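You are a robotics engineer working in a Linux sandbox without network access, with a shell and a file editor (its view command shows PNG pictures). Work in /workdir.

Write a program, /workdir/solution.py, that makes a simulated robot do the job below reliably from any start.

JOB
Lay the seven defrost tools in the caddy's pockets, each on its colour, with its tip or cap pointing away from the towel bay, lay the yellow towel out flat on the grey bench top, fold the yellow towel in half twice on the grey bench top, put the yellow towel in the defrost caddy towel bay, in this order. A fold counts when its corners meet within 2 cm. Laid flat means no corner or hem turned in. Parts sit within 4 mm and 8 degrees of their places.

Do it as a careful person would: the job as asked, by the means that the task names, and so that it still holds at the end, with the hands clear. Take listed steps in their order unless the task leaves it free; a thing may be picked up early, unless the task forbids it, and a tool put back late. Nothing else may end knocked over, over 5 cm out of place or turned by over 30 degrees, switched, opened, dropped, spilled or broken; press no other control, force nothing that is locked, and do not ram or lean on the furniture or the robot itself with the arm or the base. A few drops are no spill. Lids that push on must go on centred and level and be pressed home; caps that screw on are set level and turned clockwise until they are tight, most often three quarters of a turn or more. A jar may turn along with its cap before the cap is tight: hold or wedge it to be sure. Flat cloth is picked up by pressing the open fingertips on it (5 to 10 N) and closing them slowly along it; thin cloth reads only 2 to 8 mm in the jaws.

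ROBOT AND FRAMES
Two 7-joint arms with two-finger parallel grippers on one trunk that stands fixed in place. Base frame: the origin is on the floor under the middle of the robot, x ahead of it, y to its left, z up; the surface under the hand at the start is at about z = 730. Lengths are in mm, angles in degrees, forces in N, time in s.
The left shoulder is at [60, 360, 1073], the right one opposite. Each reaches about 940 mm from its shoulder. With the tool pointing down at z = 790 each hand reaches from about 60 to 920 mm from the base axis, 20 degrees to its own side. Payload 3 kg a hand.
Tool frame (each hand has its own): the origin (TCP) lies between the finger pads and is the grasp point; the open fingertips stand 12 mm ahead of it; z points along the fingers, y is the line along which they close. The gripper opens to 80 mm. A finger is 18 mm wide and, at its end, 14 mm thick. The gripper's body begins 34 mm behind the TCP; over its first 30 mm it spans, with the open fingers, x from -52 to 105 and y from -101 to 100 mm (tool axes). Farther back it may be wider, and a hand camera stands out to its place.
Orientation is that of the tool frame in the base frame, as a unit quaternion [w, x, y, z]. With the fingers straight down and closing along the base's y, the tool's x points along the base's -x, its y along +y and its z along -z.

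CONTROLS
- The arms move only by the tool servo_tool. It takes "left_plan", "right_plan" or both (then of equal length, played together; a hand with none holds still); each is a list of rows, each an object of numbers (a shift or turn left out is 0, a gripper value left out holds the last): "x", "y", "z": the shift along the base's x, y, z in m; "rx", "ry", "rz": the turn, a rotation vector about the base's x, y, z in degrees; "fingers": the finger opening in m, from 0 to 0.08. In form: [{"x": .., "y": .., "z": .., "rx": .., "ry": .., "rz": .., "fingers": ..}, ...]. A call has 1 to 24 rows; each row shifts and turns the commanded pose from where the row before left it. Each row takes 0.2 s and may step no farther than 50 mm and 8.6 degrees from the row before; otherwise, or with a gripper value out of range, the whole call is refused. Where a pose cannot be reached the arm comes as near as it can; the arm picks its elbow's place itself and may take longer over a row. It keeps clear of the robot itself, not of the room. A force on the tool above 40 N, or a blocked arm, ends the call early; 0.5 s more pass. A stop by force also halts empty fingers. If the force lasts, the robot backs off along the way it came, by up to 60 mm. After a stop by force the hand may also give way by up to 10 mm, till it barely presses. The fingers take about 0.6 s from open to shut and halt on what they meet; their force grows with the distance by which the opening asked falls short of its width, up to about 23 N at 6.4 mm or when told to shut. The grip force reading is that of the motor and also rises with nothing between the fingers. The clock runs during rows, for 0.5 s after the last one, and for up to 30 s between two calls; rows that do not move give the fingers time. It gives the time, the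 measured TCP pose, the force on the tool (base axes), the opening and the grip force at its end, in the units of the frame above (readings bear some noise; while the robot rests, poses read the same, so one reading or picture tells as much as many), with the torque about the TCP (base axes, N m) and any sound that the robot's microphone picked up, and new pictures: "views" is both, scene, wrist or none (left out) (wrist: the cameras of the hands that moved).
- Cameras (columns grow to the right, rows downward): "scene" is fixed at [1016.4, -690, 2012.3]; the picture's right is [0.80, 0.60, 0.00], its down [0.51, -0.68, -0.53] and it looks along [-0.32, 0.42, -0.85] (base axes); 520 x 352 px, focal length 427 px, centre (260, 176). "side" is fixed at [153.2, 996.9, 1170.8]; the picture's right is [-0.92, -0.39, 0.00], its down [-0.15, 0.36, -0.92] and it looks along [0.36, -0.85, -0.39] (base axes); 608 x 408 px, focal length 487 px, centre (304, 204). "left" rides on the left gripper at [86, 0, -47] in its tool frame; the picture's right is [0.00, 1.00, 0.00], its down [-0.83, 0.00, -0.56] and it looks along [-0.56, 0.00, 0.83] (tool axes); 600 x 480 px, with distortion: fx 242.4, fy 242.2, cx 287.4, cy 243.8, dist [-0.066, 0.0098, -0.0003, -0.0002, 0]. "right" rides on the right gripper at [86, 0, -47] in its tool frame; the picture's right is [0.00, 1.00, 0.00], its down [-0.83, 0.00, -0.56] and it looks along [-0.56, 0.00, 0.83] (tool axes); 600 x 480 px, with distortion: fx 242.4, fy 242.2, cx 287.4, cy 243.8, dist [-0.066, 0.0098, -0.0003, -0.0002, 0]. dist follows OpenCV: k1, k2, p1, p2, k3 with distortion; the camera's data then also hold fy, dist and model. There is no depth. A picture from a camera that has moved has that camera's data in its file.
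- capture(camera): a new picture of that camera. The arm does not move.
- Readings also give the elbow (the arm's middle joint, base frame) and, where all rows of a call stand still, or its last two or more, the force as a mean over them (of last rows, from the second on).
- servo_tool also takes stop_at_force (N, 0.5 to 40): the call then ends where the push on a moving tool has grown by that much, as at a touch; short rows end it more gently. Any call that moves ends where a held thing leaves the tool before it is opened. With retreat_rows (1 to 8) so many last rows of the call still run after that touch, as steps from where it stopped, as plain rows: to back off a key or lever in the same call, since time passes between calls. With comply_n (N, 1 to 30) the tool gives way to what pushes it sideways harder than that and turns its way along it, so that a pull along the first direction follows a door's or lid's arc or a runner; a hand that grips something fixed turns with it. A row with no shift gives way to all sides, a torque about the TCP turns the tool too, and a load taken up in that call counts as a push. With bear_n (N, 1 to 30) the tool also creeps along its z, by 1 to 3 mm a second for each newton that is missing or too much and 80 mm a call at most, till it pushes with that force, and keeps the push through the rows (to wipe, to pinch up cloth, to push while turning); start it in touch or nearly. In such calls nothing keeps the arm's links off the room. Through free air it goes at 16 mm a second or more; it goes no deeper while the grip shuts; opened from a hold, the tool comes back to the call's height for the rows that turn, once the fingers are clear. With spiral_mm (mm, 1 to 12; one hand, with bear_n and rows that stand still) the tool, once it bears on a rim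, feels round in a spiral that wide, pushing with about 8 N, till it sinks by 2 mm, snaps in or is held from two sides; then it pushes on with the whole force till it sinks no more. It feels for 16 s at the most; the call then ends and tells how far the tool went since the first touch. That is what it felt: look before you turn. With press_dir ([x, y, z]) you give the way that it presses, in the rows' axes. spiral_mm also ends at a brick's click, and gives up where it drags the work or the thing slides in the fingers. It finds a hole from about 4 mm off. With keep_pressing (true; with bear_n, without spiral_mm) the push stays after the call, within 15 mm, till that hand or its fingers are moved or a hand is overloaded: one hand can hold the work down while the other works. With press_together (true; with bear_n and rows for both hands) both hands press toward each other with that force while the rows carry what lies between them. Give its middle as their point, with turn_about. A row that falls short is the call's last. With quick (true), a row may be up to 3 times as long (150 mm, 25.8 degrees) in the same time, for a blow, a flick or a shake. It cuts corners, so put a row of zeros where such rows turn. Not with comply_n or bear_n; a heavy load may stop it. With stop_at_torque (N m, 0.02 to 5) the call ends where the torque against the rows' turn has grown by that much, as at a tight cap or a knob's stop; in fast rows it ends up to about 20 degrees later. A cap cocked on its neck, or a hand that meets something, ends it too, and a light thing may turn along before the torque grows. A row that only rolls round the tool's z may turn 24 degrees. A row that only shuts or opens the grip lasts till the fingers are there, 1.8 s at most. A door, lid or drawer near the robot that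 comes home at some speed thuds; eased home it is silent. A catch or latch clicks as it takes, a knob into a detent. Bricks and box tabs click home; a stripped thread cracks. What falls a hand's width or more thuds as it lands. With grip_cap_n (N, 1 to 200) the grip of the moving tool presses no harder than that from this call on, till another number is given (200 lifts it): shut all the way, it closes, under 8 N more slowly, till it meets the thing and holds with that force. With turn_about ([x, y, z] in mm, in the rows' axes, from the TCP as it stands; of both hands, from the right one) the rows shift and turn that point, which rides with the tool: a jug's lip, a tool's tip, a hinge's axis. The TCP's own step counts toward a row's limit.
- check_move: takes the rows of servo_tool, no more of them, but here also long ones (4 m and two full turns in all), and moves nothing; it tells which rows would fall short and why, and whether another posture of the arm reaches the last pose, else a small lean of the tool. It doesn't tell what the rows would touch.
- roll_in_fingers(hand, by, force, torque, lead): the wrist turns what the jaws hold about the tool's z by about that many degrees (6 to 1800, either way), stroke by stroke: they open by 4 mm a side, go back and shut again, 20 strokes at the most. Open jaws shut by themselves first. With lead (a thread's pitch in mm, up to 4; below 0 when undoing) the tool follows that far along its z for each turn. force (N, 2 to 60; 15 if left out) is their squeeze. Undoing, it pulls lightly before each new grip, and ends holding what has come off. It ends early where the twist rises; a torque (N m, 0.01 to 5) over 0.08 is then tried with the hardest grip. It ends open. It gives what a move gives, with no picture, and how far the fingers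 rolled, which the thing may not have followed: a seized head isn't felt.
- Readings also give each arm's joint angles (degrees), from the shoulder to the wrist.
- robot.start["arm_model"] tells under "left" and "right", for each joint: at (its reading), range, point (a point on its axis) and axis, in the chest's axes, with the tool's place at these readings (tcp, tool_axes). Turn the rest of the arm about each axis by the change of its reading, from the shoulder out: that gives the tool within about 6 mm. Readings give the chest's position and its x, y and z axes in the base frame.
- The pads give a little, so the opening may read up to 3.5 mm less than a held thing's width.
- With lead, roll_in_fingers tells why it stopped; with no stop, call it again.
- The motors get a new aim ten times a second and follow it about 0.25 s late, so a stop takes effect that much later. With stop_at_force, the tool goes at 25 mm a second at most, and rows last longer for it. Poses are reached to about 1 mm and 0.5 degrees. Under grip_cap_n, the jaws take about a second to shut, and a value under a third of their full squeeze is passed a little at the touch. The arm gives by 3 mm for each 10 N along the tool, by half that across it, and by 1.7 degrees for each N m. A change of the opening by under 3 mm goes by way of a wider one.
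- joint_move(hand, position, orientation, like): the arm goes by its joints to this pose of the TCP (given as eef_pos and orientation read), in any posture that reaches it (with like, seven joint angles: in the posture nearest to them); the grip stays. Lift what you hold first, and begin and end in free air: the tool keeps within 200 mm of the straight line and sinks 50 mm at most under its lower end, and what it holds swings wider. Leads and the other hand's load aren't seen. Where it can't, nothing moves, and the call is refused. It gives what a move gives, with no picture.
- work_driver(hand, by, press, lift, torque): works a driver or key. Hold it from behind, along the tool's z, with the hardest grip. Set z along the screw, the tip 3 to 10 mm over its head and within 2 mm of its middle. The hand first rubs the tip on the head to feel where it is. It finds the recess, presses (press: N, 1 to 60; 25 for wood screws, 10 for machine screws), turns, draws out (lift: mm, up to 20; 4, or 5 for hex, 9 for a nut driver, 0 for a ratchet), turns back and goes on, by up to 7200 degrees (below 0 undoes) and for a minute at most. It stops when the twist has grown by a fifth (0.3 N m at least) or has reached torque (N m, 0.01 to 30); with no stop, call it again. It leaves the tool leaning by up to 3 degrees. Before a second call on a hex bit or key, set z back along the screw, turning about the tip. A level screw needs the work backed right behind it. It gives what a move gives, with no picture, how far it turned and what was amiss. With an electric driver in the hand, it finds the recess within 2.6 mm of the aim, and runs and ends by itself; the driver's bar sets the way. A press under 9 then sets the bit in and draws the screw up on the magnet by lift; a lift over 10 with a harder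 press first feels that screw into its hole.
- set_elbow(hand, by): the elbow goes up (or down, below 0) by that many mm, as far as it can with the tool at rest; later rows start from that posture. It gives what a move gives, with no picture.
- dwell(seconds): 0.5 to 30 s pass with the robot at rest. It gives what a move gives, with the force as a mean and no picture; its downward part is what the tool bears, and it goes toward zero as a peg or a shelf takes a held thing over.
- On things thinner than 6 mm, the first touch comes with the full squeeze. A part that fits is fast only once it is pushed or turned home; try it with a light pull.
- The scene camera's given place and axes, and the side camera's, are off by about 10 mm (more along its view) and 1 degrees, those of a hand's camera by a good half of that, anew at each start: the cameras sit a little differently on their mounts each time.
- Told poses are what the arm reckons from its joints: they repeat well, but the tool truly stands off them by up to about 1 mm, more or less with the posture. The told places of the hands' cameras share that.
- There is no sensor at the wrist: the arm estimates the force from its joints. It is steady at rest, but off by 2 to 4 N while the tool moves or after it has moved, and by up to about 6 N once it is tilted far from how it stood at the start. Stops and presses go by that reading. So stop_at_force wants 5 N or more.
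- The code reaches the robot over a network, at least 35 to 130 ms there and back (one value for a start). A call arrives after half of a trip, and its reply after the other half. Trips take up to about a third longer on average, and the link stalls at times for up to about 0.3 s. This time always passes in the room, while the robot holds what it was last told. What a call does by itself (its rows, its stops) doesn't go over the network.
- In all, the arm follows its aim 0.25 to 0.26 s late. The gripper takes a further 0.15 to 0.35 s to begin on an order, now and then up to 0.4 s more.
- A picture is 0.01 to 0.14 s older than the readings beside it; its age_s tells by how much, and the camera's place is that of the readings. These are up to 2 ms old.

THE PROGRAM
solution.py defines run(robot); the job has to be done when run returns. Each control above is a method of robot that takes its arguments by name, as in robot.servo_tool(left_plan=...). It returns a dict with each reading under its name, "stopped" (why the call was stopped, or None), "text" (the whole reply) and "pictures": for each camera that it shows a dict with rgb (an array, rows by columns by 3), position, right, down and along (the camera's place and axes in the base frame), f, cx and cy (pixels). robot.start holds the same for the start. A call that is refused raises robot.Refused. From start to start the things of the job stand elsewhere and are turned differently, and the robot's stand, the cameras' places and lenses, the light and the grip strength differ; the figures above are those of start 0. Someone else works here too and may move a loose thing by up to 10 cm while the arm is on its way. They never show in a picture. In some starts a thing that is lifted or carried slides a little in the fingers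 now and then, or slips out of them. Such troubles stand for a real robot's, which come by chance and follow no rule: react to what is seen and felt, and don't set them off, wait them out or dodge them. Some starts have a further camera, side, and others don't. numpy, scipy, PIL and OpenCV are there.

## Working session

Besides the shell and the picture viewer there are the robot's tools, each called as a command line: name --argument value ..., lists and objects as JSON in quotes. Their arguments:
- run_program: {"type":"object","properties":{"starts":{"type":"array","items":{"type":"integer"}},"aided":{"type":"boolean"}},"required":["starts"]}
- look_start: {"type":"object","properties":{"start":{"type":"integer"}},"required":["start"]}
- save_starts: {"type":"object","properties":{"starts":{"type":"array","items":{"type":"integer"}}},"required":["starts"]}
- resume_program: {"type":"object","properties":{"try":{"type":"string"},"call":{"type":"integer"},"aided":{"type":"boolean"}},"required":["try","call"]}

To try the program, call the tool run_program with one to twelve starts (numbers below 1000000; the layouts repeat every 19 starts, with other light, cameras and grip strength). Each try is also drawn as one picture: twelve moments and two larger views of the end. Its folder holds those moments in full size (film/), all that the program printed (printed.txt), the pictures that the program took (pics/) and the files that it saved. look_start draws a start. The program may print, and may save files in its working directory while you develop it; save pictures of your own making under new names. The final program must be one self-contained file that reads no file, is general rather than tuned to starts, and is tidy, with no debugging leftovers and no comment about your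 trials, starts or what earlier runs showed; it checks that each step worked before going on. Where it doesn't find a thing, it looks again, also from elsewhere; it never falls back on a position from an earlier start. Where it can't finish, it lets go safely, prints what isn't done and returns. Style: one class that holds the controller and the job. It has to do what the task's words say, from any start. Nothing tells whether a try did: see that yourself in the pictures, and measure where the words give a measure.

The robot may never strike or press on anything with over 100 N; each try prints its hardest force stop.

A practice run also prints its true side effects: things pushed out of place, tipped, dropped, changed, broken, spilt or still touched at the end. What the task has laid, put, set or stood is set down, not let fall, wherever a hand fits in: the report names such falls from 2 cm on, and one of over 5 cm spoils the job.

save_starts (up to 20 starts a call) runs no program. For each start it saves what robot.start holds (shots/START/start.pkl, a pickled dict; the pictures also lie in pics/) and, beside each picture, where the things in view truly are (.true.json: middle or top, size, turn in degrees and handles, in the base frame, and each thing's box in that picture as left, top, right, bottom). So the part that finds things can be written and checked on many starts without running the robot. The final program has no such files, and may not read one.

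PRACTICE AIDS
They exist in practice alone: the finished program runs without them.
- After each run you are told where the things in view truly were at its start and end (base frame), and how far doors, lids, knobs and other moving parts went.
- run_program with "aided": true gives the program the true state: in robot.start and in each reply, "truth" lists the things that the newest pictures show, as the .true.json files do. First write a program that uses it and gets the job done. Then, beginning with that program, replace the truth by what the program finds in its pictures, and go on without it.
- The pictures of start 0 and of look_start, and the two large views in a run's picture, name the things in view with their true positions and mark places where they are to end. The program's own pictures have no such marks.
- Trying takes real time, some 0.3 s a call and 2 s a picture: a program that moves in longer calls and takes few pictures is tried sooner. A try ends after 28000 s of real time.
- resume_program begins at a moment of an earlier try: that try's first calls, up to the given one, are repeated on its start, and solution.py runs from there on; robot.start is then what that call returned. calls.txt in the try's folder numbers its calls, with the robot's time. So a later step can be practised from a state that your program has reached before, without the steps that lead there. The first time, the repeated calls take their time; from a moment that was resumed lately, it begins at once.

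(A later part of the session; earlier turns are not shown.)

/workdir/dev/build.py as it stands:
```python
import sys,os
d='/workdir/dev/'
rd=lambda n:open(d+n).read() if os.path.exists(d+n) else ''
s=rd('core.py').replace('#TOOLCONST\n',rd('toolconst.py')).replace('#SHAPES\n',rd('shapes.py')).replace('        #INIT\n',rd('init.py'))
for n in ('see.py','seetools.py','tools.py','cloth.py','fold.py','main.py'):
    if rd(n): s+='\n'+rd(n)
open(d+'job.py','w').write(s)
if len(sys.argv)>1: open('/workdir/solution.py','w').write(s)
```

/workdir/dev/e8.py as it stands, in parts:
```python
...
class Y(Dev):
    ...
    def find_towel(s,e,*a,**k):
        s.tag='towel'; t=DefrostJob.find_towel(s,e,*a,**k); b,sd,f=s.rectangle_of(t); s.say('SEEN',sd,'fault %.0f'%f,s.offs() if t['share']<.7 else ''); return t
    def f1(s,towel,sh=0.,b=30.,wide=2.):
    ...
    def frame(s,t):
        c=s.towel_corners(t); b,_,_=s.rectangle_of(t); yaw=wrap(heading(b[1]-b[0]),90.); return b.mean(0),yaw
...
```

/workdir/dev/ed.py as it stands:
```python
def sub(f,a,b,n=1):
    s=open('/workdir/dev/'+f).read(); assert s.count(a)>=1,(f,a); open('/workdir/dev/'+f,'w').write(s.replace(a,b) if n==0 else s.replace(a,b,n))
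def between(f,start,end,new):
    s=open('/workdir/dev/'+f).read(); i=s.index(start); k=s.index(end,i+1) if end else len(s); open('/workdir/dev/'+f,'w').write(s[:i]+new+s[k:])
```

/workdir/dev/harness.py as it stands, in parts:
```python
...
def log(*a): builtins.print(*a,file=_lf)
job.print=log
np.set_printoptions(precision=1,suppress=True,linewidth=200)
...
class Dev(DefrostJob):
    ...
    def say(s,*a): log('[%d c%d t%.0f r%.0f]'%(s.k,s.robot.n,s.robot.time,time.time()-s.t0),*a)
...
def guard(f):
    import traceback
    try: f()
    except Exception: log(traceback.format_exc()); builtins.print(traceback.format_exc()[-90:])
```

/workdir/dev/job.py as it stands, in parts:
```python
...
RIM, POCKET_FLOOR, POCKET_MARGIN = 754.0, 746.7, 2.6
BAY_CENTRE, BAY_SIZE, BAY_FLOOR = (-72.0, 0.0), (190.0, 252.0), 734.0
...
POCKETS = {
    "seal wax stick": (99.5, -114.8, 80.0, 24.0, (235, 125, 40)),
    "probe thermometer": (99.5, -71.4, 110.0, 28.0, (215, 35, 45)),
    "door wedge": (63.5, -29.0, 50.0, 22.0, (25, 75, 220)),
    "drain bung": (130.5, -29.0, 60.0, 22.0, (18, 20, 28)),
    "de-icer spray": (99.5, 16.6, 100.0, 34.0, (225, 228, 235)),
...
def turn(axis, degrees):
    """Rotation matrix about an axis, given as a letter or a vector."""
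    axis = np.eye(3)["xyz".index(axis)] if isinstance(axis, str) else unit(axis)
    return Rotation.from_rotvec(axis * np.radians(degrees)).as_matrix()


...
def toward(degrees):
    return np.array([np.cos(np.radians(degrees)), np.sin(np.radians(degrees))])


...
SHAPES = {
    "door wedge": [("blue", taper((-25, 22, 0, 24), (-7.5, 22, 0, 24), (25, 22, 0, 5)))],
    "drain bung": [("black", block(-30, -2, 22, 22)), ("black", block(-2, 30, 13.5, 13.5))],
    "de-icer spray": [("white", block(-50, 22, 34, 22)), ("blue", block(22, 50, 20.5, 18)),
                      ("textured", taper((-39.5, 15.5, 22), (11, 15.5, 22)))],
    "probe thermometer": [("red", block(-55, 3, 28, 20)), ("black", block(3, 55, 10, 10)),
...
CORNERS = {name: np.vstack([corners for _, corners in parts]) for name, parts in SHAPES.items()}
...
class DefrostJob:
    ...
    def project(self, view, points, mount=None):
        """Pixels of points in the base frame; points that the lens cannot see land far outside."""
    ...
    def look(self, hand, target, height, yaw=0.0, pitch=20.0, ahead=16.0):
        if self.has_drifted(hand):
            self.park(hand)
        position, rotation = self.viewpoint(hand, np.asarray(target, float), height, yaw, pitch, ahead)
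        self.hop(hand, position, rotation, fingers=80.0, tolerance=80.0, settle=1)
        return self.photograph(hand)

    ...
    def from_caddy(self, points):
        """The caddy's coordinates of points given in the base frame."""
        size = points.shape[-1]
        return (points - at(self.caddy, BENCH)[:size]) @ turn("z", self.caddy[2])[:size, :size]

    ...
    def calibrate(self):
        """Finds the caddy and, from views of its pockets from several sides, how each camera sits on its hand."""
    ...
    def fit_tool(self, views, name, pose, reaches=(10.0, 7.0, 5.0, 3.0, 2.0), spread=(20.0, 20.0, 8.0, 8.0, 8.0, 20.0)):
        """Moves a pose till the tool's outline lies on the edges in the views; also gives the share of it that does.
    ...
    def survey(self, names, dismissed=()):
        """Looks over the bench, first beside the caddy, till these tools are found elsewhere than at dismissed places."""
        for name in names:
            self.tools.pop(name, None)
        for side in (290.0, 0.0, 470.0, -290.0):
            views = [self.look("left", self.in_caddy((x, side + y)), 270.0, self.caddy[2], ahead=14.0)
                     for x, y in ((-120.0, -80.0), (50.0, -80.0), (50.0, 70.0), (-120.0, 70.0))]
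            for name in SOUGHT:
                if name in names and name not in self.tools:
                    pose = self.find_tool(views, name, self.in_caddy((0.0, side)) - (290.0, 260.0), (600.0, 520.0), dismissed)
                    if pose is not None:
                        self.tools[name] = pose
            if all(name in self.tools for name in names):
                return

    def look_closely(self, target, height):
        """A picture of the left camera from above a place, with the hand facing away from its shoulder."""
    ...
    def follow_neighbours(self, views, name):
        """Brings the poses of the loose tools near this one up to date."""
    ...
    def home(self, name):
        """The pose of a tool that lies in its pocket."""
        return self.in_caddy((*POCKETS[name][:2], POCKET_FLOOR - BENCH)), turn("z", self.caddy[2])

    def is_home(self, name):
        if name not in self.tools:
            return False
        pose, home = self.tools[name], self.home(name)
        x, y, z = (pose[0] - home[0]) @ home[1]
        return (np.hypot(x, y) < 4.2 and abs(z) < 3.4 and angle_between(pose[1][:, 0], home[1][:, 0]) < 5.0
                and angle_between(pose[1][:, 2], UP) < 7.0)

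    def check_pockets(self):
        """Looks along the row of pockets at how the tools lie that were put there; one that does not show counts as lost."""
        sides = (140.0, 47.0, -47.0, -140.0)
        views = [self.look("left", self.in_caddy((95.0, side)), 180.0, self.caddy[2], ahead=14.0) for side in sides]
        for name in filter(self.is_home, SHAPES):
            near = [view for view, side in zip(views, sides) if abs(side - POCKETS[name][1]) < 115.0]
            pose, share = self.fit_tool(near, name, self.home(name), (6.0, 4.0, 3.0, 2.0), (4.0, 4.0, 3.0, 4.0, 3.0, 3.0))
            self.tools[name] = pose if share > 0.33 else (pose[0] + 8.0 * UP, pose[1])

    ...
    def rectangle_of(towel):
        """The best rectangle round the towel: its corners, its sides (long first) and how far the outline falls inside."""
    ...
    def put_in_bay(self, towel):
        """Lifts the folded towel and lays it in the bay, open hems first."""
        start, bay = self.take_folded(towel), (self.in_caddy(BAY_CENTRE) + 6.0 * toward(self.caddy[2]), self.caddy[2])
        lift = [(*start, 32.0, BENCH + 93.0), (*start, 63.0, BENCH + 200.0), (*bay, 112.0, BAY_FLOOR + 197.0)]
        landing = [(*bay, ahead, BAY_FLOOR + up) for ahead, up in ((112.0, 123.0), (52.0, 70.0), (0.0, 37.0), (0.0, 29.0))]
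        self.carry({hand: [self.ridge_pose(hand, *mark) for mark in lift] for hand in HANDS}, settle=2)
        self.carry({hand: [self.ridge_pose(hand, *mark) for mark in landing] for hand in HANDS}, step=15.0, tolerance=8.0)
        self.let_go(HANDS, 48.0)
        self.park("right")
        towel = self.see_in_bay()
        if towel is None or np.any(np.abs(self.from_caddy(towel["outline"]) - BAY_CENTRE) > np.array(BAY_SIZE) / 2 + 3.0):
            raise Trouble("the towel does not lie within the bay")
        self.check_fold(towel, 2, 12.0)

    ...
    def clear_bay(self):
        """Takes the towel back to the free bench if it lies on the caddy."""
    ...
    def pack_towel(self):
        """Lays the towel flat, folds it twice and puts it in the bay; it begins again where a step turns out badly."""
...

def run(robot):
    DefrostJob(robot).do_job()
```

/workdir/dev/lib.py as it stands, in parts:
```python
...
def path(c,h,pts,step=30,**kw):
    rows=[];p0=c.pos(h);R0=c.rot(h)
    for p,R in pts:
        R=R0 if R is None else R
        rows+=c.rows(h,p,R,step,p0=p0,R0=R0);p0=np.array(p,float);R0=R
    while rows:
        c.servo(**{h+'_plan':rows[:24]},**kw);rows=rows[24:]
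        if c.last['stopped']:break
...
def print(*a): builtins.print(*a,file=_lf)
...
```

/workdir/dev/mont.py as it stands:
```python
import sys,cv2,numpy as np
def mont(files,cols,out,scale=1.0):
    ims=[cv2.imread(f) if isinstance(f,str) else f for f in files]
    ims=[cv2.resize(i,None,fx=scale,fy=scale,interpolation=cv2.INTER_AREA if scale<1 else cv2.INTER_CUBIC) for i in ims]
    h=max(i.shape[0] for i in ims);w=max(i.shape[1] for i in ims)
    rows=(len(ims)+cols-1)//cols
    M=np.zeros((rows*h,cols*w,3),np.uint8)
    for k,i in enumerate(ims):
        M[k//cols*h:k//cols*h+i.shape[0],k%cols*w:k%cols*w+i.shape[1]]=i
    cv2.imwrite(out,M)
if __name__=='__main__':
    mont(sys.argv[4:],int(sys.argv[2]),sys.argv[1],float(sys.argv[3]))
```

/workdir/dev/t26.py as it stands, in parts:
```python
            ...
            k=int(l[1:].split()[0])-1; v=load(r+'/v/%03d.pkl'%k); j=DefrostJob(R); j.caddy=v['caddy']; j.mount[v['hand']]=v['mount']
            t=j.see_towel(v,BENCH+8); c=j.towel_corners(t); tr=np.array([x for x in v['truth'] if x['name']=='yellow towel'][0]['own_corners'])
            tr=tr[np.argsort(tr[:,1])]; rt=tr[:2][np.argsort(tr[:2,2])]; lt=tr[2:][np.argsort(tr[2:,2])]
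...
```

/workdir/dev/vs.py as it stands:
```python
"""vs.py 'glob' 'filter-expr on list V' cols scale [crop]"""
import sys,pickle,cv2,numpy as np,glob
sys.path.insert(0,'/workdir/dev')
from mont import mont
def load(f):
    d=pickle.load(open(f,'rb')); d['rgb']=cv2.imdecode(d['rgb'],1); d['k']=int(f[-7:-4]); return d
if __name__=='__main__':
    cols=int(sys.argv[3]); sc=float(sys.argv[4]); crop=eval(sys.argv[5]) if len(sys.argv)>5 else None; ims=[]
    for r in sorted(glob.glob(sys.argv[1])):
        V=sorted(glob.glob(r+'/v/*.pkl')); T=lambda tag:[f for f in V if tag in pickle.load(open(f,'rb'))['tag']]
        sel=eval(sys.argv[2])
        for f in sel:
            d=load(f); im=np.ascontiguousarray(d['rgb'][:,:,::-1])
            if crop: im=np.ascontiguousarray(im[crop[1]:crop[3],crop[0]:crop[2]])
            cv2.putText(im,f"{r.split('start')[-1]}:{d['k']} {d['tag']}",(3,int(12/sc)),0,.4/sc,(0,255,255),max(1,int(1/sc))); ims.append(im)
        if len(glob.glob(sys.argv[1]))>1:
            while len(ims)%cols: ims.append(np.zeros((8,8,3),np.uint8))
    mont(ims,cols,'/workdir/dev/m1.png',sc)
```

```bash
cd /workdir; cut -c1-330 runs/051_*/log.txt; grep -e bung -e CHECK runs/031_start64/log.txt | cut -c1-400; grep -h CHECK runs/031_*/log.txt | cut -c1-330
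```

```text
CODE j.let_go(["right"],70.); t=j.find_towel((560.,-170.),260.,4); j.put_in_bay(t)
[1 c4 t0 r18] SEEN [209.1 155.1] fault 10 ('gap 30', [633, -103, 733], [[-4, 9, 5], [-10, 28, 7], [-13, 21, 14]])
[1 c14 t318 r82]   pinch [] [('left', array([ 518.6, -111.3,  755.9]), -89, 16.7, 28.1), ('right', array([ 520.8, -233.6,  758.2]), 91, 13.6, 28.0)]
[1 c15 t323 r107]   carried [(array([544.5, 245.1, 928.5]), array([545. , 244.7, 931. ]), [-67.4, 19.6, 78.1, 137.3, -18.2, 39.1, -65.7]), (array([544.7, 120.5, 930.6]), array([545.3, 118.7, 931. ]), [16.2, 33.5, 31.3, 99.8, -14.8, 46.3, -38.2])]
time: 323.3
left_eef_pos: [544.5, 245.1, 928.5]
left_orientation: [0.045, 0.704, 0.707, -0.052]
left_contact_force: [-1.6, -4.1, -0.2]
left_mean force: [-1.19, -4.38, -0.47]
left_ft_torque: [0.09, -0.09, -0.08]
left_opening: 16.0
left_grasp_force: 26.8
left_joint angles: [-67.4, 19.6, 78.1, 137.3, -18.2, 39.1, -65.7]
left_elbow: [181.0, 442.0, 1365.0]
right_eef_pos: [544.7, 120.5, 930.6]
right_orientation: [-0.047, 0.708, -0.703, -0.05]
right_contact_force: [-1.3, 2.4, -0.5]
right_mean force: [-1.58, 3.12, -0.56]
right_ft_torque: [0.0, 0.01, 0.04]
right_opening: 13.3
right_grasp_force: 27.1
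right_joint angles: [16.2, 33.5, 31.3, 99.8, -14.8, 46.3, -38.2]
right_elbow: [272.0, -253.8, 1298.0]

[1 c16 t327 r123]   carried [(array([433.2, 245.1, 764.5]), array([433. , 244.5, 763. ]), [-30.8, 26.5, 32.4, 152.3, -49.5, 7.6, -42.0]), (array([433.3, 119.5, 764.8]), array([433.3, 118.5, 763. ]), [27.2, 41.0, 22.2, 116.1, -24.4, 20.8, -24.0])]
time: 327.3
left_eef_pos: [433.2, 245.1, 764.5]
left_orientation: [0.05, 0.705, 0.705, -0.049]
left_contact_force: [-3.0, -4.5, 4.1]
left_ft_torque: [0.17, -0.12, -0.06]
left_opening: 16.0
left_grasp_force: 26.6
left_joint angles: [-30.8, 26.5, 32.4, 152.3, -49.5, 7.6, -42.0]
left_elbow: [257.3, 425.8, 1325.1]
right_eef_pos: [433.3, 119.5, 764.8]
right_orientation: [-0.052, 0.706, -0.705, -0.05]
right_contact_force: [-0.1, 3.2, 4.1]
right_ft_torque: [0.06, 0.03, 0.09]
right_opening: 13.3
right_grasp_force: 27.1
right_joint angles: [27.2, 41.0, 22.2, 116.1, -24.4, 20.8, -24.0]
right_elbow: [282.0, -211.0, 1261.0]
left joints allow a turn about the tool's z of: [180.0, -230.0]
right joints all
      straighten left [-92.0, 21.6, 98.8, 158.2, -30.4, 27.3, -55.4] [-54.4, -38.6, 40.0, 151.8, 26.8, 62.4, -34.3]
[2 c23 t0 r158] LANDED [214.7 151.2] fault 21 [-7.1  4.3] ('gap 30', [526, 247, 737], [[-7, 14, 1], [-10, 28, 2], [-2, 24, 9]])
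[22 c63 t99 r204] put_in_pocket bung at [289 369 735] T9 room 10.5 got 21.6
[61 c222 t0 r719] CHECK [('drain bung', True, 'ok [-0.6  1.7 -2.5] dy -0 p 0 r 0 T8', array([-3.5,  0. ,  4. ]), 0.0), ('frost scraper', np.False_, 'ok [0.2 0.5 4.2] dy -1 p 2 r 0 T0', array([-0.5, -0.7,  0. ]), 2.0)]
[78 c342 t0 r1922] CHECK [('drain bung', np.False_, 'ok [-0.5  2.1 -1.6] dy -0 p 0 r 0 T8', array([-3.5,  0. ,  4. ]), 0.0), ('frost scraper', np.False_, 'ok [0.8 0.5 4.5] dy -1 p 3 r 0 T0', array([-0.5, -0.7,  0. ]), 2.0)]
Not done: the drain bung is not in its pocket; the frost scraper is not in its pocket.
[57 c204 t0 r665] CHECK [('door wedge', True, 'ok [-0.7 -0.2  0.7] dy 0 p -0 r -1 T0', array([2.5, 2. , 0. ]), 0.0)]
[105 c680 t0 r5092] CHECK [('door wedge', True, 'ok [-0.5 -0.3  0.6] dy 0 p -0 r -1 T0', array([2.5, 2. , 0. ]), 0.0)]
[51 c176 t0 r562] CHECK []
[67 c314 t0 r2080] CHECK [('frost scraper', np.False_, 'ok [ 1.5 -2.   4.5] dy 1 p 3 r 1 T0', array([0.5, 0.3, 0. ]), 0.0)]
[51 c176 t0 r524] CHECK [('drain bung', True, 'ok [-0.5  1.   1. ] dy 0 p -0 r -0 T0', array([2.5, 2. , 0. ]), 0.0), ('probe thermometer', True, 'ok [-0.3  1.2  1. ] dy -1 p -0 r -0 T0', array([2.5, 2.4, 0. ]), 1.0)]
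[78 c519 t0 r3628] CHECK [('drain bung', True, 'ok [-0.3  1.2  0.7] dy 0 p -1 r -0 T0', array([2.5, 2. , 0. ]), 0.0), ('probe thermometer', True, 'ok [-0.6  0.9  1.4] dy -1 p -0 r -0 T0', array([2.5, 2.4, 0. ]), 1.0), ('frost scraper', np.False_, 'ok [0.3 0.2 4.1] dy 0 p 2 r 1 T0', array([-0.5,  0.3,  0. ]), 1.0)]
[64 c239 t0 r796] CHECK []
[85 c438 t0 r2885] CHECK []
[49 c167 t0 r505] CHECK []
[76 c467 t0 r3138] CHECK []
[61 c222 t0 r719] CHECK [('drain bung', True, 'ok [-0.6  1.7 -2.5] dy -0 p 0 r 0 T8', array([-3.5,  0. ,  4. ]), 0.0), ('frost scraper', np.False_, 'ok [0.2 0.5 4.2] dy -1 p 2 r 0 T0', array([-0.5, -0.7,  0. ]), 2.0)]
[78 c342 t0 r1922] CHECK [('drain bung', np.False_, 'ok [-0.5  2.1 -1.6] dy -0 p 0 r 0 T8', array([-3.5,  0. ,  4. ]), 0.0), ('frost scraper', np.False_, 'ok [0.8 0.5 4.5] dy -1 p 3 r 0 T0', array([-0.5, -0.7,  0. ]), 2.0)]
[47 c161 t0 r470] CHECK [('frost scraper', np.False_, 'ok [ 1.9 -1.9  4.4] dy 1 p 3 r 1 T0', array([0.5, 0.3, 0. ]), 0.0)]
[69 c363 t0 r2378] CHECK []
[60 c211 t0 r631] CHECK [('frost scraper', np.False_, 'ok [ 0.4 -2.1  4.3] dy 2 p 2 r 2 T0', array([0.5, 0.3, 0. ]), 0.0)]
[93 c484 t0 r3115] CHECK [('frost scraper', np.False_, 'ok [ 0.3 -2.2  4.4] dy 2 p 2 r 1 T0', array([0.5, 0.3, 0. ]), 0.0)]
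[47 c162 t0 r464] CHECK [('frost scraper', np.False_, 'ok [ 0.7 -1.8  4.4] dy 1 p 2 r 1 T0', array([0.5, 0.3, 0. ]), 0.0)]
[91 c626 t0 r4625] CHECK [('frost scraper', np.False_, 'ok [ 0.9 -2.   4.3] dy 1 p 2 r 1 T0', array([0.5, 0.3, 0. ]), 0.0)]
[58 c215 t0 r666] CHECK [('frost scraper', np.False_, 'ok [-0.4 -1.1  4.3] dy 1 p 2 r 0 T0', array([ 1.5, -0.7,  0. ]), 0.0)]
[93 c543 t0 r3526] CHECK [('frost scraper', np.False_, 'ok [-0.3 -0.9  4.7] dy 0 p 3 r 0 T0', array([ 1.5, -0.7,  0. ]), 0.0)]
[47 c161 t0 r468] CHECK [('drain bung', True, 'ok [-1.3 -0.2  0.3] dy -0 p -0 r 0 T0', array([ 3.5, -1. ,  0. ]), 0.0), ('frost scraper', np.False_, 'ok [-0.  -2.6  5. ] dy 2 p 3 r 1 T0', array([-0.5,  0.3,  0. ]), -1.0)]
[78 c419 t0 r2826] CHECK [('drain bung', True, 'ok [-1.6 -0.3  0.3] dy -0 p -0 r 0 T0', array([ 3.5, -1. ,  0. ]), 0.0), ('frost scraper', np.False_, 'ok [ 0.2 -2.6  5. ] dy 2 p 2 r 1 T0', array([-0.5,  0.3,  0. ]), -1.0)]
[60 c213 t0 r721] CHECK []
[77 c361 t0 r2273] CHECK []
```

```bash
cd /workdir; grep -B1 -A3 bung runs/031_start64/log.txt | head -8 | cut -c1-250; grep -c STOP runs/031_*/log.txt | tr '\n' ' '; cat > dev/t27.py <<'E'
import sys,glob,pickle,numpy as np,cv2
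sys.path.insert(0,'/workdir/dev')
from job import *
from vs import load
from mont import mont
class R: start={}
ims=[]
for r,tags in (('031_start64','check'),('031_start66','check'),('031_start64','held drain')):
    V=[load(f) for f in sorted(glob.glob('/workdir/runs/%s/v/*.pkl'%r))]; V=[v for v in V if tags in v['tag']][:4]
    for v in V:
        j=DefrostJob(R); j.caddy=v['caddy']; j.mount[v['hand']]=v['mount']
        im=np.ascontiguousarray(v['rgb'][:,:,::-1]); im=(255*(im/255.)**0.6).astype(np.uint8)
        if tags=='check':
            p=j.project(v,j.home('drain bung')[0][None]+(0,0,10))[0].astype(int); x,y=np.clip(p[0]-70,0,460),np.clip(p[1]-70,0,340)
            im=cv2.resize(im[y:y+140,x:x+140],(420,420),interpolation=cv2.INTER_CUBIC)
        else: im=cv2.resize(im[140:420,150:430],(420,420))
        ims.append(im)
mont(ims,4,'/workdir/dev/m1.png',1)
E
python3 dev/t27.py
```

```text
      straighten left [-76.1, -8.1, 93.9, 159.3, 12.2, 41.5, -8.9] [-50.3, -36.7, 36.3, 152.1, 24.0, 61.0, -32.0]
[22 c63 t99 r204] put_in_pocket bung at [289 369 735] T9 room 10.5 got 21.6
      straighten left [-90.7, -60.0, 120.7, 117.8, 77.9, 38.6, -17.8] [-37.8, -32.7, 24.5, 152.7, 15.6, 58.4, -24.9]
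[26 c83 t130 r271] put_in_pocket spray at [592 539 730] T0 room 10.5 got 33.6
   STOP 84 stopped in row 10 (left hand): the held thing left the tool; the commanded pose is now the measured one
--
[56 c207 t331 r681] put_in_pocket scraper at [519 335 738] T0 room 10.5 got 21.2
[61 c222 t0 r719] CHECK [('drain bung', True, 'ok [-0.6  1.7 -2.5] dy -0 p 0 r 0 T8', array([-3.5,  0. ,  4. ]), 0.0), ('frost scraper', np.False_, 'ok [0.2 0.5 4.2] dy -1 p 2 r 0 T0', array([-0.5, -0.7,  0. ]), 2.0)]
runs/031_start57/log.txt:10 runs/031_start58/log.txt:2 runs/031_start60/log.txt:12 runs/031_start61/log.txt:3 runs/031_start62/log.txt:10 runs/031_start64/log.txt:2 runs/031_start66/log.txt:6 runs/031_start68/log.txt:5 runs/031_start69/log.txt:5 runs/031_start71/log.txt:4 runs/031_start72/log.txt:3 runs/031_start74/log.txt:2 
```

View /workdir/dev/m1.png

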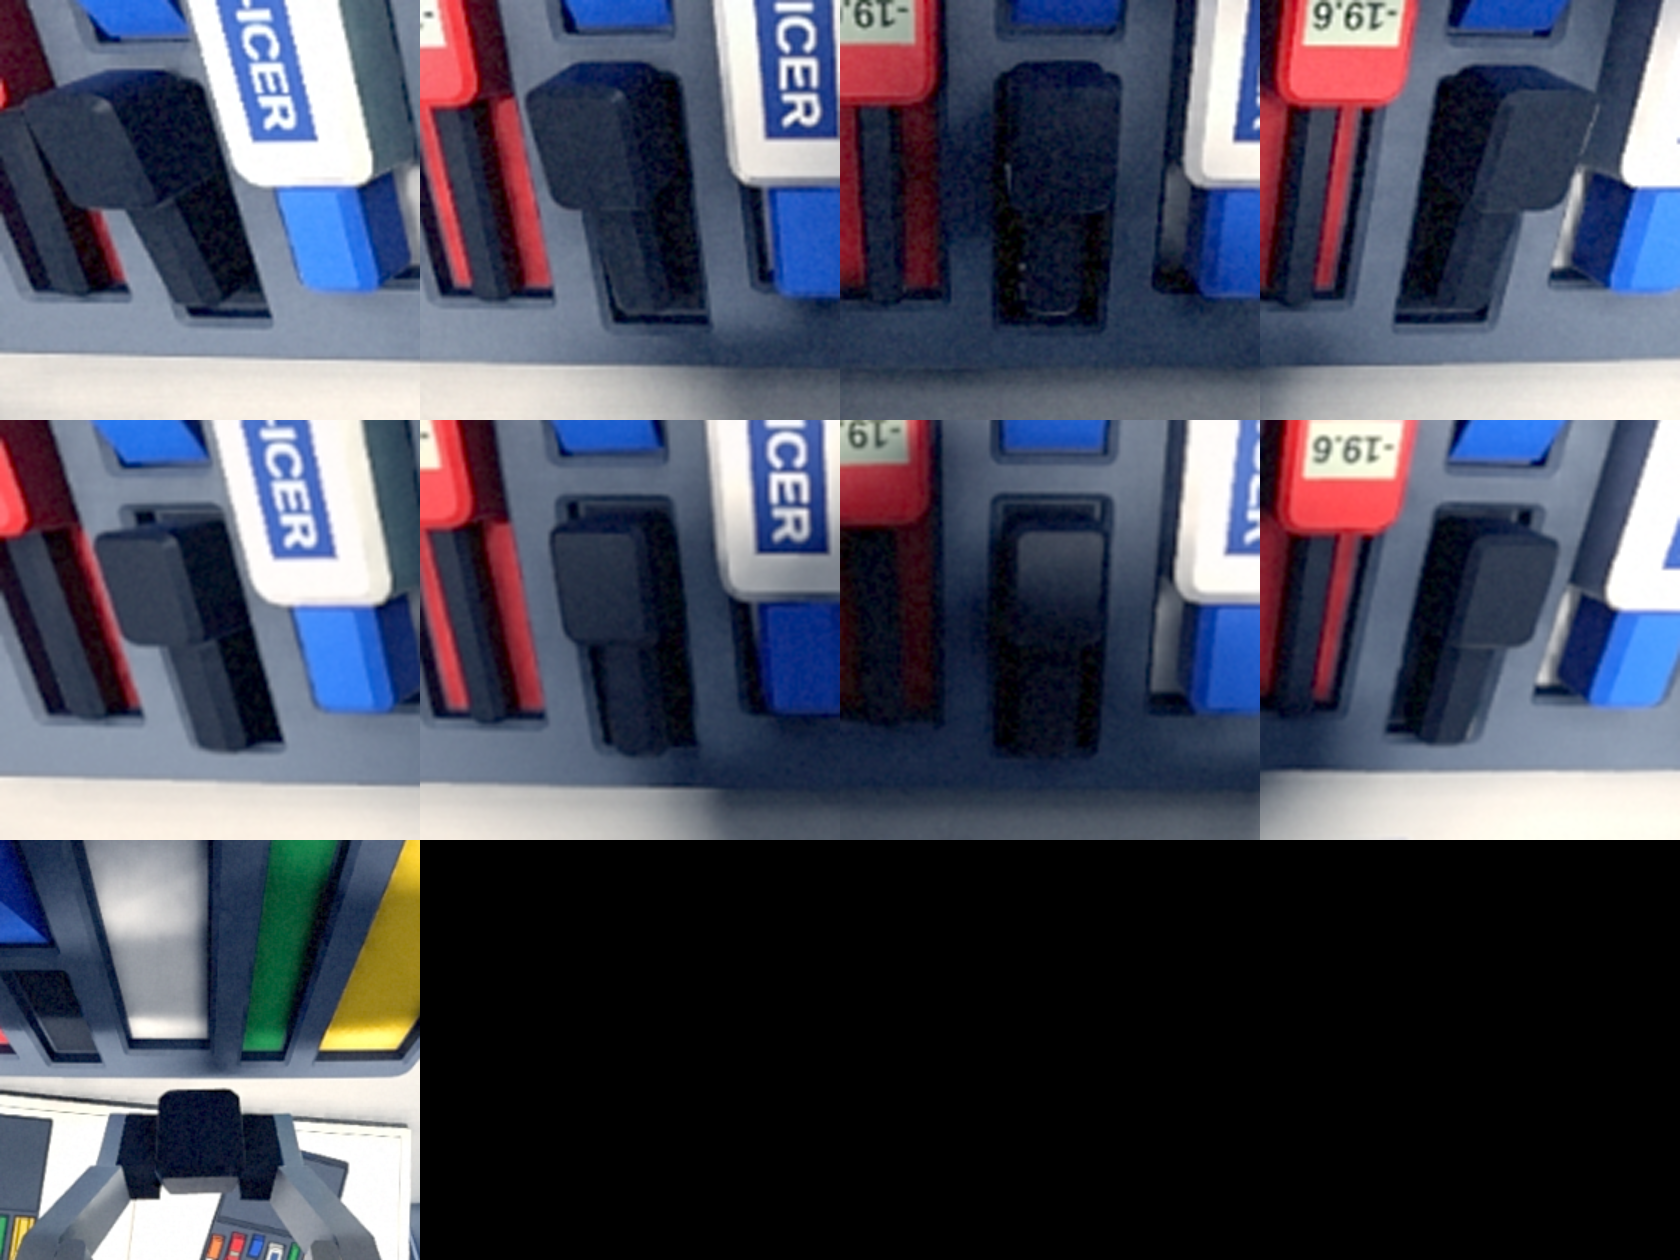

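```bash
cd /workdir; cat > dev/t28.py <<'E'
import sys,glob,pickle,numpy as np,cv2
sys.path.insert(0,'/workdir/dev')
from job import *
from vs import load
np.set_printoptions(precision=1,suppress=True,linewidth=200)
class R: start={}
names=sys.argv[2].split(',')
for r in sorted(glob.glob(sys.argv[1])):
    F=[f for f in sorted(glob.glob(r+'/v/*.pkl')) if pickle.load(open(f,'rb'))['tag']=='check']
    for i in range(0,len(F)-3,4):
        V=[load(f) for f in F[i:i+4]]; j=DefrostJob(R); j.caddy=V[0]['caddy']; j.mount['left']=V[0]['mount']; sides=(140.,47.,-47.,-140.)
        for name in [n for n in SHAPES if any(k in n for k in names)]:
            t=[x for v in V for x in v['truth'] if x['name']==name]
            if not t: continue
            t=t[-1]; near=[v for v,s in zip(V,sides) if abs(s-POCKETS[name][1])<float(sys.argv[3])]; h=j.home(name); out=[]
            half=CORNERS[name][:,0].max()
            for dx in (0,-1,1):
                p=(h[0]+h[1]@(4.*dx,0,3.6*abs(dx)),h[1]@turn('y',-dx*np.degrees(3.6/half)))
                pose,share=j.fit_tool(near,name,p,(4.,3.,2.),(3.,3.,2.,3.,2.,3.))
                d=(pose[0]-h[0])@h[1]; out.append('%.2f %s p%.0f'%(share,d,np.degrees(np.arcsin(-pose[1][2,0]))))
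            print(r[-11:],name[-5:],'T%d'%t['tilt'],(np.array(t['centre'])-h[0]-(0,0,t['size'][2]/2)),' | '.join(out))
E
python3 dev/t28.py 'runs/031_*' bung 130
```

```text
031_start57  bung T0 [ 2.2 -0.6 -0.7] 0.57 [1.6 0.8 0.3] p0 | 0.52 [-3.   0.7  3. ] p7 | 0.48 [3.  0.5 2.3] p-7
031_start57  bung T0 [ 2.2 -0.6 -0.7] 0.55 [1.9 0.7 0.3] p0 | 0.53 [-2.9  0.4  3. ] p7 | 0.49 [3.  0.8 3.2] p-7
031_start58  bung T0 [-0.  -1.4 -0.7] 0.71 [ 0.  -0.9  0.3] p0 | 0.57 [-3.   0.3  2.9] p7 | 0.61 [ 1.7 -0.9  2.8] p-7
031_start58  bung T0 [-0.  -1.4 -0.7] 0.77 [-0.1 -1.1  0.1] p0 | 0.60 [-2.9  0.4  2.9] p7 | 0.60 [ 1.8 -0.6  2.8] p-7
031_start60  bung T0 [ 1.7  1.7 -0.7] 0.77 [1.3 2.4 0.1] p-0 | 0.44 [-3.4  0.7  3.5] p7 | 0.45 [3.8 2.5 3.1] p-7
031_start60  bung T0 [ 1.7  1.7 -0.7] 0.76 [ 1.4  2.6 -0.1] p-0 | 0.48 [-3.4 -0.7  3.2] p7 | 0.49 [3.9 2.7 2.9] p-7
031_start61  bung T0 [ 1.1 -0.4 -0.7] 0.68 [1.8 0.3 0.2] p-0 | 0.61 [-3.4  0.7  2.8] p7 | 0.49 [4.1 0.8 3.2] p-7
031_start61  bung T0 [ 1.1 -0.4 -0.7] 0.68 [1.9 0.4 0.5] p-0 | 0.62 [-3.3  0.8  2.8] p7 | 0.49 [4.5 0.7 3.6] p-7
031_start62  bung T0 [ 0.8  0.8 -0.7] 0.66 [ 2.1  0.6 -0.1] p-0 | 0.56 [-3.5  0.5  3.2] p7 | 0.52 [2.6 1.2 2.5] p-7
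031_start62  bung T0 [ 0.8  0.8 -0.7] 0.74 [2.1 1.1 0.2] p-0 | 0.57 [-3.4  0.5  3.5] p7 | 0.52 [2.8 1.4 2.5] p-7
031_start64  bung T8 [-3.3 -0.4  3.3] 0.55 [-0.7  1.1 -0.3] p-0 | 0.84 [-5.4 -0.   4. ] p7 | 0.54 [0.7 1.3 3.2] p-7
031_start64  bung T8 [-3.3 -0.4  3.3] 0.51 [-1.   1.3  0.2] p-0 | 0.85 [-5.2 -0.1  3.9] p7 | 0.53 [0.7 1.4 3.3] p-7
031_start66  bung T0 [ 1.  -0.4 -0.7] 0.82 [ 2.2 -1.  -0.6] p-0 | 0.59 [-3.3 -0.6  3.2] p7 | 0.59 [ 2.6 -0.7  2. ] p-7
031_start66  bung T0 [ 1.  -0.4 -0.7] 0.83 [ 2.1 -0.9 -0.1] p-0 | 0.53 [-3.3 -0.3  3.2] p7 | 0.62 [ 2.6 -0.7  2.3] p-7
031_start68  bung T0 [ 2.2 -0.  -0.7] 0.72 [ 1.8 -0.1 -0.6] p-0 | 0.55 [-3.3  2.   2.8] p7 | 0.46 [3.9 0.1 2.1] p-7
031_start68  bung T0 [ 2.2 -0.  -0.7] 0.78 [ 1.6  0.1 -0.3] p-0 | 0.45 [-3.3  0.4  2.7] p7 | 0.50 [4.2 0.1 2.4] p-7
031_start69  bung T0 [ 1.  -1.4 -0.7] 0.66 [ 1.4 -2.4  0. ] p-0 | 0.66 [-2.9 -0.1  3. ] p7 | 0.60 [ 1.9 -2.   2.3] p-7
031_start69  bung T0 [ 1.  -1.4 -0.7] 0.65 [ 1.7 -2.2  0.1] p-0 | 0.61 [-2.7 -0.1  2.9] p7 | 0.60 [ 2.  -2.   2.3] p-7
031_start71  bung T0 [ 2.7 -0.5 -0.7] 0.76 [ 1.6 -0.2  0.1] p0 | 0.52 [-3.4  0.6  3.3] p7 | 0.57 [ 3.2 -0.   2.8] p-7
031_start71  bung T0 [ 2.7 -0.5 -0.7] 0.82 [ 1.8 -0.4 -0.1] p-0 | 0.52 [-3.5  0.4  3.2] p7 | 0.56 [ 2.9 -0.3  2.4] p-7
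031_start72  bung T0 [ 3.6 -1.2 -0.7] 0.62 [ 1.9 -1.   0. ] p-0 | 0.46 [-3.   1.   3.2] p7 | 0.46 [ 4.3 -0.8  2.7] p-7
031_start72  bung T0 [ 3.6 -1.2 -0.7] 0.62 [ 1.6 -1.2 -0. ] p-0 | 0.45 [-2.9  0.5  3. ] p7 | 0.47 [ 4.7 -0.8  2.8] p-7
031_start74  bung T0 [ 2.5 -1.  -0.7] 0.53 [1.8 1.  0.8] p0 | 0.58 [-3.1  1.4  2.2] p7 | 0.45 [4.6 1.4 3.9] p-7
031_start74  bung T0 [ 2.5 -1.  -0.7] 0.56 [1.9 1.  0.8] p0 | 0.60 [-3.1  1.1  2.2] p7 | 0.48 [4.6 1.2 3.9] p-7
```

```bash
cd /workdir; (python3 dev/t28.py 'runs/031_start[56][0-27-9]' scraper,wedge,spray,probe,wax,brush 130 > /tmp/a.txt &  python3 dev/t28.py 'runs/031_start[67][1246]' scraper,wedge,spray,probe,wax,brush 130 > /tmp/b.txt; wait); cat /tmp/a.txt /tmp/b.txt | sort -u | python3 -c "
import sys,re,collections
D=collections.defaultdict(list)
for l in sys.stdin:
    sh=[float(x) for x in re.findall(r'(\d\.\d\d) \[',l)]; n=l.split()[1]
    D[n].append(round(max(sh[1:])-sh[0],2))
    if n=='raper' and len(D[n])%2: print(l.strip()[:170])
for n in D: print(n,sorted(D[n])[-6:])
"
```

```text
031_start57 raper T0 [ 0.   0.7 -0.7] 0.48 [ 0.3 -1.1  2.4] p2 | 0.51 [ 0.2 -1.4  3.2] p3 | 0.48 [ 1.1 -1.6  4. ] p-0
031_start58 raper T0 [-0.2 -0.2 -0.7] 0.47 [ 0.5 -0.4  0.5] p-1 | 0.50 [ 0.  -2.2  4.7] p3 | 0.41 [ 1.  -0.9  2.3] p-2
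031_start60 raper T0 [-1.1  0.1 -0.7] 0.51 [-1.1  0.3  2.6] p1 | 0.55 [-1.2  0.3  4.1] p3 | 0.32 [ 2.1 -0.4  4.9] p-2
031_start61 raper T0 [-1.  -1.1 -0.7] 0.53 [-0.4 -1.3  2.4] p1 | 0.57 [-0.5 -1.3  3.9] p3 | 0.51 [ 0.7 -1.7  3.7] p-1
031_start62 raper T0 [-1.1  0.1 -0.7] 0.48 [ 0.8 -1.   2.2] p1 | 0.50 [ 0.  -1.2  3.5] p2 | 0.49 [ 1.3 -1.1  3.5] p-1
031_start64 raper T0 [-0.4 -1.1 -0.7] 0.45 [-0.1 -0.5  2.9] p2 | 0.49 [-0.2 -0.7  4.4] p3 | 0.41 [ 0.6 -0.9  4.9] p-1
031_start66 raper T0 [-1.1 -0.2 -0.7] 0.48 [-0.1 -0.4  0.3] p-0 | 0.50 [-0.1 -2.1  4.3] p3 | 0.41 [ 0.6 -0.9  2.4] p-3
031_start68 raper T0 [ 0.3  0.3 -0.7] 0.48 [ 0.2 -0.2  0.7] p-1 | 0.52 [-0.1 -1.9  4.2] p3 | 0.50 [ 0.8 -1.9  4.3] p-1
031_start69 raper T0 [ 0.1 -0.1 -0.7] 0.50 [ 0.5 -0.8  0.9] p-1 | 0.55 [ 0.3 -2.   4.2] p2 | 0.47 [ 1.4 -2.1  4.5] p-1
031_start71 raper T0 [ 1.7 -1.2 -0.7] 0.41 [ 0.6 -1.4  1.6] p0 | 0.46 [-2.  -2.4  4.6] p3 | 0.50 [ 1.8 -2.3  5.5] p-2
031_start72 raper T0 [-0.4  0.1 -0.7] 0.49 [-0.6 -0.6  0.7] p-0 | 0.58 [-1.  -2.4  4.6] p3 | 0.46 [ 0.1 -1.   2.3] p-2
031_start74 raper T0 [-0.2 -0.6 -0.7] 0.52 [-0.  -0.7  2.2] p1 | 0.53 [-0.1 -0.9  2.9] p2 | 0.49 [ 1.3 -1.   3.5] p-0
brush [-0.03, -0.02, -0.02, -0.02, -0.02, -0.01]
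meter [-0.02, -0.02, -0.01, -0.01, -0.01, 0.0]
raper [0.04, 0.05, 0.05, 0.08, 0.09, 0.09]
spray [0.0, 0.0, 0.01, 0.01, 0.02, 0.02]
stick [-0.12, -0.12, -0.12, -0.1, -0.1, -0.09]
wedge [-0.14, -0.13, -0.12, -0.12, -0.11, -0.11]
```

```bash
cd /workdir; python3 - <<'E'
import sys; sys.path.insert(0,'dev')
from ed import *
sub('tools.py','''    def check_pockets(self):''','''    def fit_in_pocket(self, views, name):
        """Fits a tool that was put in its pocket, also as if an end or a side rested on the rim; gives pose and share."""
        place, rotation = self.home(name)
        length, width = np.degrees(RIM - POCKET_FLOOR) / np.ptp(CORNERS[name], axis=0)[:2]
        starts = [(place + rotation @ (4.0 * x, 4.0 * y, 3.6 * abs(x + y)), rotation @ turn("y", -x * length) @ turn("x", y * width))
                  for x, y in ((0, 0), (-1, 0), (1, 0), (0, -1), (0, 1))]
        fits = [self.fit_tool(views, name, start, (4.0, 3.0, 2.0), (3.0, 3.0, 2.0, 3.0, 2.0, 3.0)) for start in starts]
        return max(fits, key=lambda fit: fit[1] + 0.12 * (fit is fits[0]))

    def check_pockets(self):''')
sub('tools.py','''abs(side - POCKETS[name][1]) < 115.0]
            pose, share = self.fit_tool(near, name, self.home(name), (6.0, 4.0, 3.0, 2.0), (4.0, 4.0, 3.0, 4.0, 3.0, 3.0))
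''','''abs(side - POCKETS[name][1]) < 130.0]
            pose, share = self.fit_in_pocket(near, name)
''')
sub('tools.py','''                    self.tools[name] = pose
                    self.follow_neighbours(views, name)
''','''                    self.tools[name] = pose
                    if self.is_home(name):
                        self.tools[name] = self.fit_in_pocket(views, name)[0]
                    self.follow_neighbours(views, name)
''')
sub('fold.py','+ 6.0 * toward(self.caddy[2])','+ 8.0 * toward(self.caddy[2])')
sub('fold.py','step=15.0, tolerance=8.0','step=15.0, tolerance=12.0')
E
python3 dev/build.py
cat > dev/t29.py <<'E'
import sys,glob,pickle,numpy as np,cv2
sys.path.insert(0,'/workdir/dev')
from job import *
from vs import load
np.set_printoptions(precision=1,suppress=True,linewidth=200)
class R: start={}
for r in sorted(glob.glob(sys.argv[1])):
    F=[f for f in sorted(glob.glob(r+'/v/*.pkl')) if pickle.load(open(f,'rb'))['tag']=='check']
    for i in range(0,len(F)-3,4):
        V=[load(f) for f in F[i:i+4]]; j=DefrostJob(R); j.caddy=V[0]['caddy']; j.mount['left']=V[0]['mount']; it=iter(V); j.look=lambda *a,**k: next(it)
        j.tools={n:j.home(n) for n in SHAPES}; j.check_pockets()
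        print(r[-11:],[(n,j.tools[n][0]-j.home(n)[0]) for n in SHAPES if not j.is_home(n)])
E
python3 dev/t29.py 'runs/031_start[56][0-27-9]' > /tmp/a.txt & python3 dev/t29.py 'runs/031_start[67][1246]' > /tmp/b.txt; wait; cat /tmp/a.txt /tmp/b.txt | sort | uniq -c
cat > dev/e12.py <<'E'
from e8 import *
class Z(Y):
    cap=2500
    def tick(s):
        if time.time()-s.t0>s.cap: raise KeyboardInterrupt
    def next_cloth_step(s,*a): s.tick(); r=super().next_cloth_step(*a); s.say('step',r[0],'%.2f'%a[0]['share']); return r
    def offs(s): return super().offs() if s.robot.truth.get('yellow towel') else ''
    def find_towel(s,e,*a,**k):
        return Y.find_towel(s,e,*a,**k) if a else DefrostJob.find_towel(s,e)
    def close(s,t,hand,tag):
        m,y=s.frame(t); s.tag=tag; s.look(hand,m+(45,55),160.,0.,ahead=14.)
        s.tag=tag+'side'; s.look(hand,m+(70,85),130.,200. if hand=='right' else -160.,pitch=-5.,ahead=14.)
    def lay_flat(s,e):
        s.__dict__.pop('order',None); s.tag='flat'; t=super().lay_flat(e); s.say('FLAT',s.rectangle_of(t)[1:]); return t
    def take_folded(s,t):
        m,y=s.frame(t); s.tag='corner'; s.look('right',m+(45,55),160.,0.,ahead=14.); return super().take_folded(t)
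    def see_in_bay(s):
        s.tag='bay'; t=super().see_in_bay()
        if t and s.fresh:
            b,sd,f=s.rectangle_of(t); s.say('LANDED',sd,'fault %.0f'%f,s.from_caddy(b.mean(0))-BAY_CENTRE,s.offs()); s.fresh=False
            m,y=s.frame(t); s.tag='cornerbay'; s.look('left',m+(45,45),160.,0.,ahead=14.)
        return t
    fresh=False
    def put_in_bay(s,t): s.fresh=True; super().put_in_bay(t)
def go(robot):
    j=Z(robot)
    def f():
        j.calibrate()
        try:
            while True:
                j.say('PACKED',j.pack_towel())
                if time.time()-j.t0>j.cap-700: return
                j.clear_bay()
        except KeyboardInterrupt: pass
    guard(f)
E
cat > dev/cat.py <<'E'
import sys,re
s=open('/workdir/dev/job.py').read().replace('def run(robot):','def real(robot):')
for n in sys.argv[1:]:
    t=open('/workdir/dev/%s.py'%n).read()
    t=re.sub(r'^(from (job|harness|e\d+) import .*|import job|sys.path.insert.*)\n','',t,flags=re.M).replace('job.print=log','')
    s+='\n'+t
s+='''
def run(robot):
    if not robot.start.get('truth'): return real(robot)
    globals()['print']=log; go(robot)
'''
open('/workdir/solution.py','w').write(s)
E
python3 dev/cat.py harness e8 e12; cd /tmp && python3 -c "
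import sys; sys.path.insert(0,'/workdir'); import solution; print('ok')"
```

```text
      2 031_start57 []
      2 031_start58 []
      2 031_start60 []
      4 031_start61 []
      4 031_start62 []
      1 031_start64 [('drain bung', array([-5.2, -0.1,  3.9]))]
      1 031_start64 [('drain bung', array([-5.4, -0. ,  4. ]))]
      2 031_start66 []
      2 031_start68 []
      2 031_start69 []
      2 031_start71 []
      2 031_start72 []
      2 031_start74 []
ok
```

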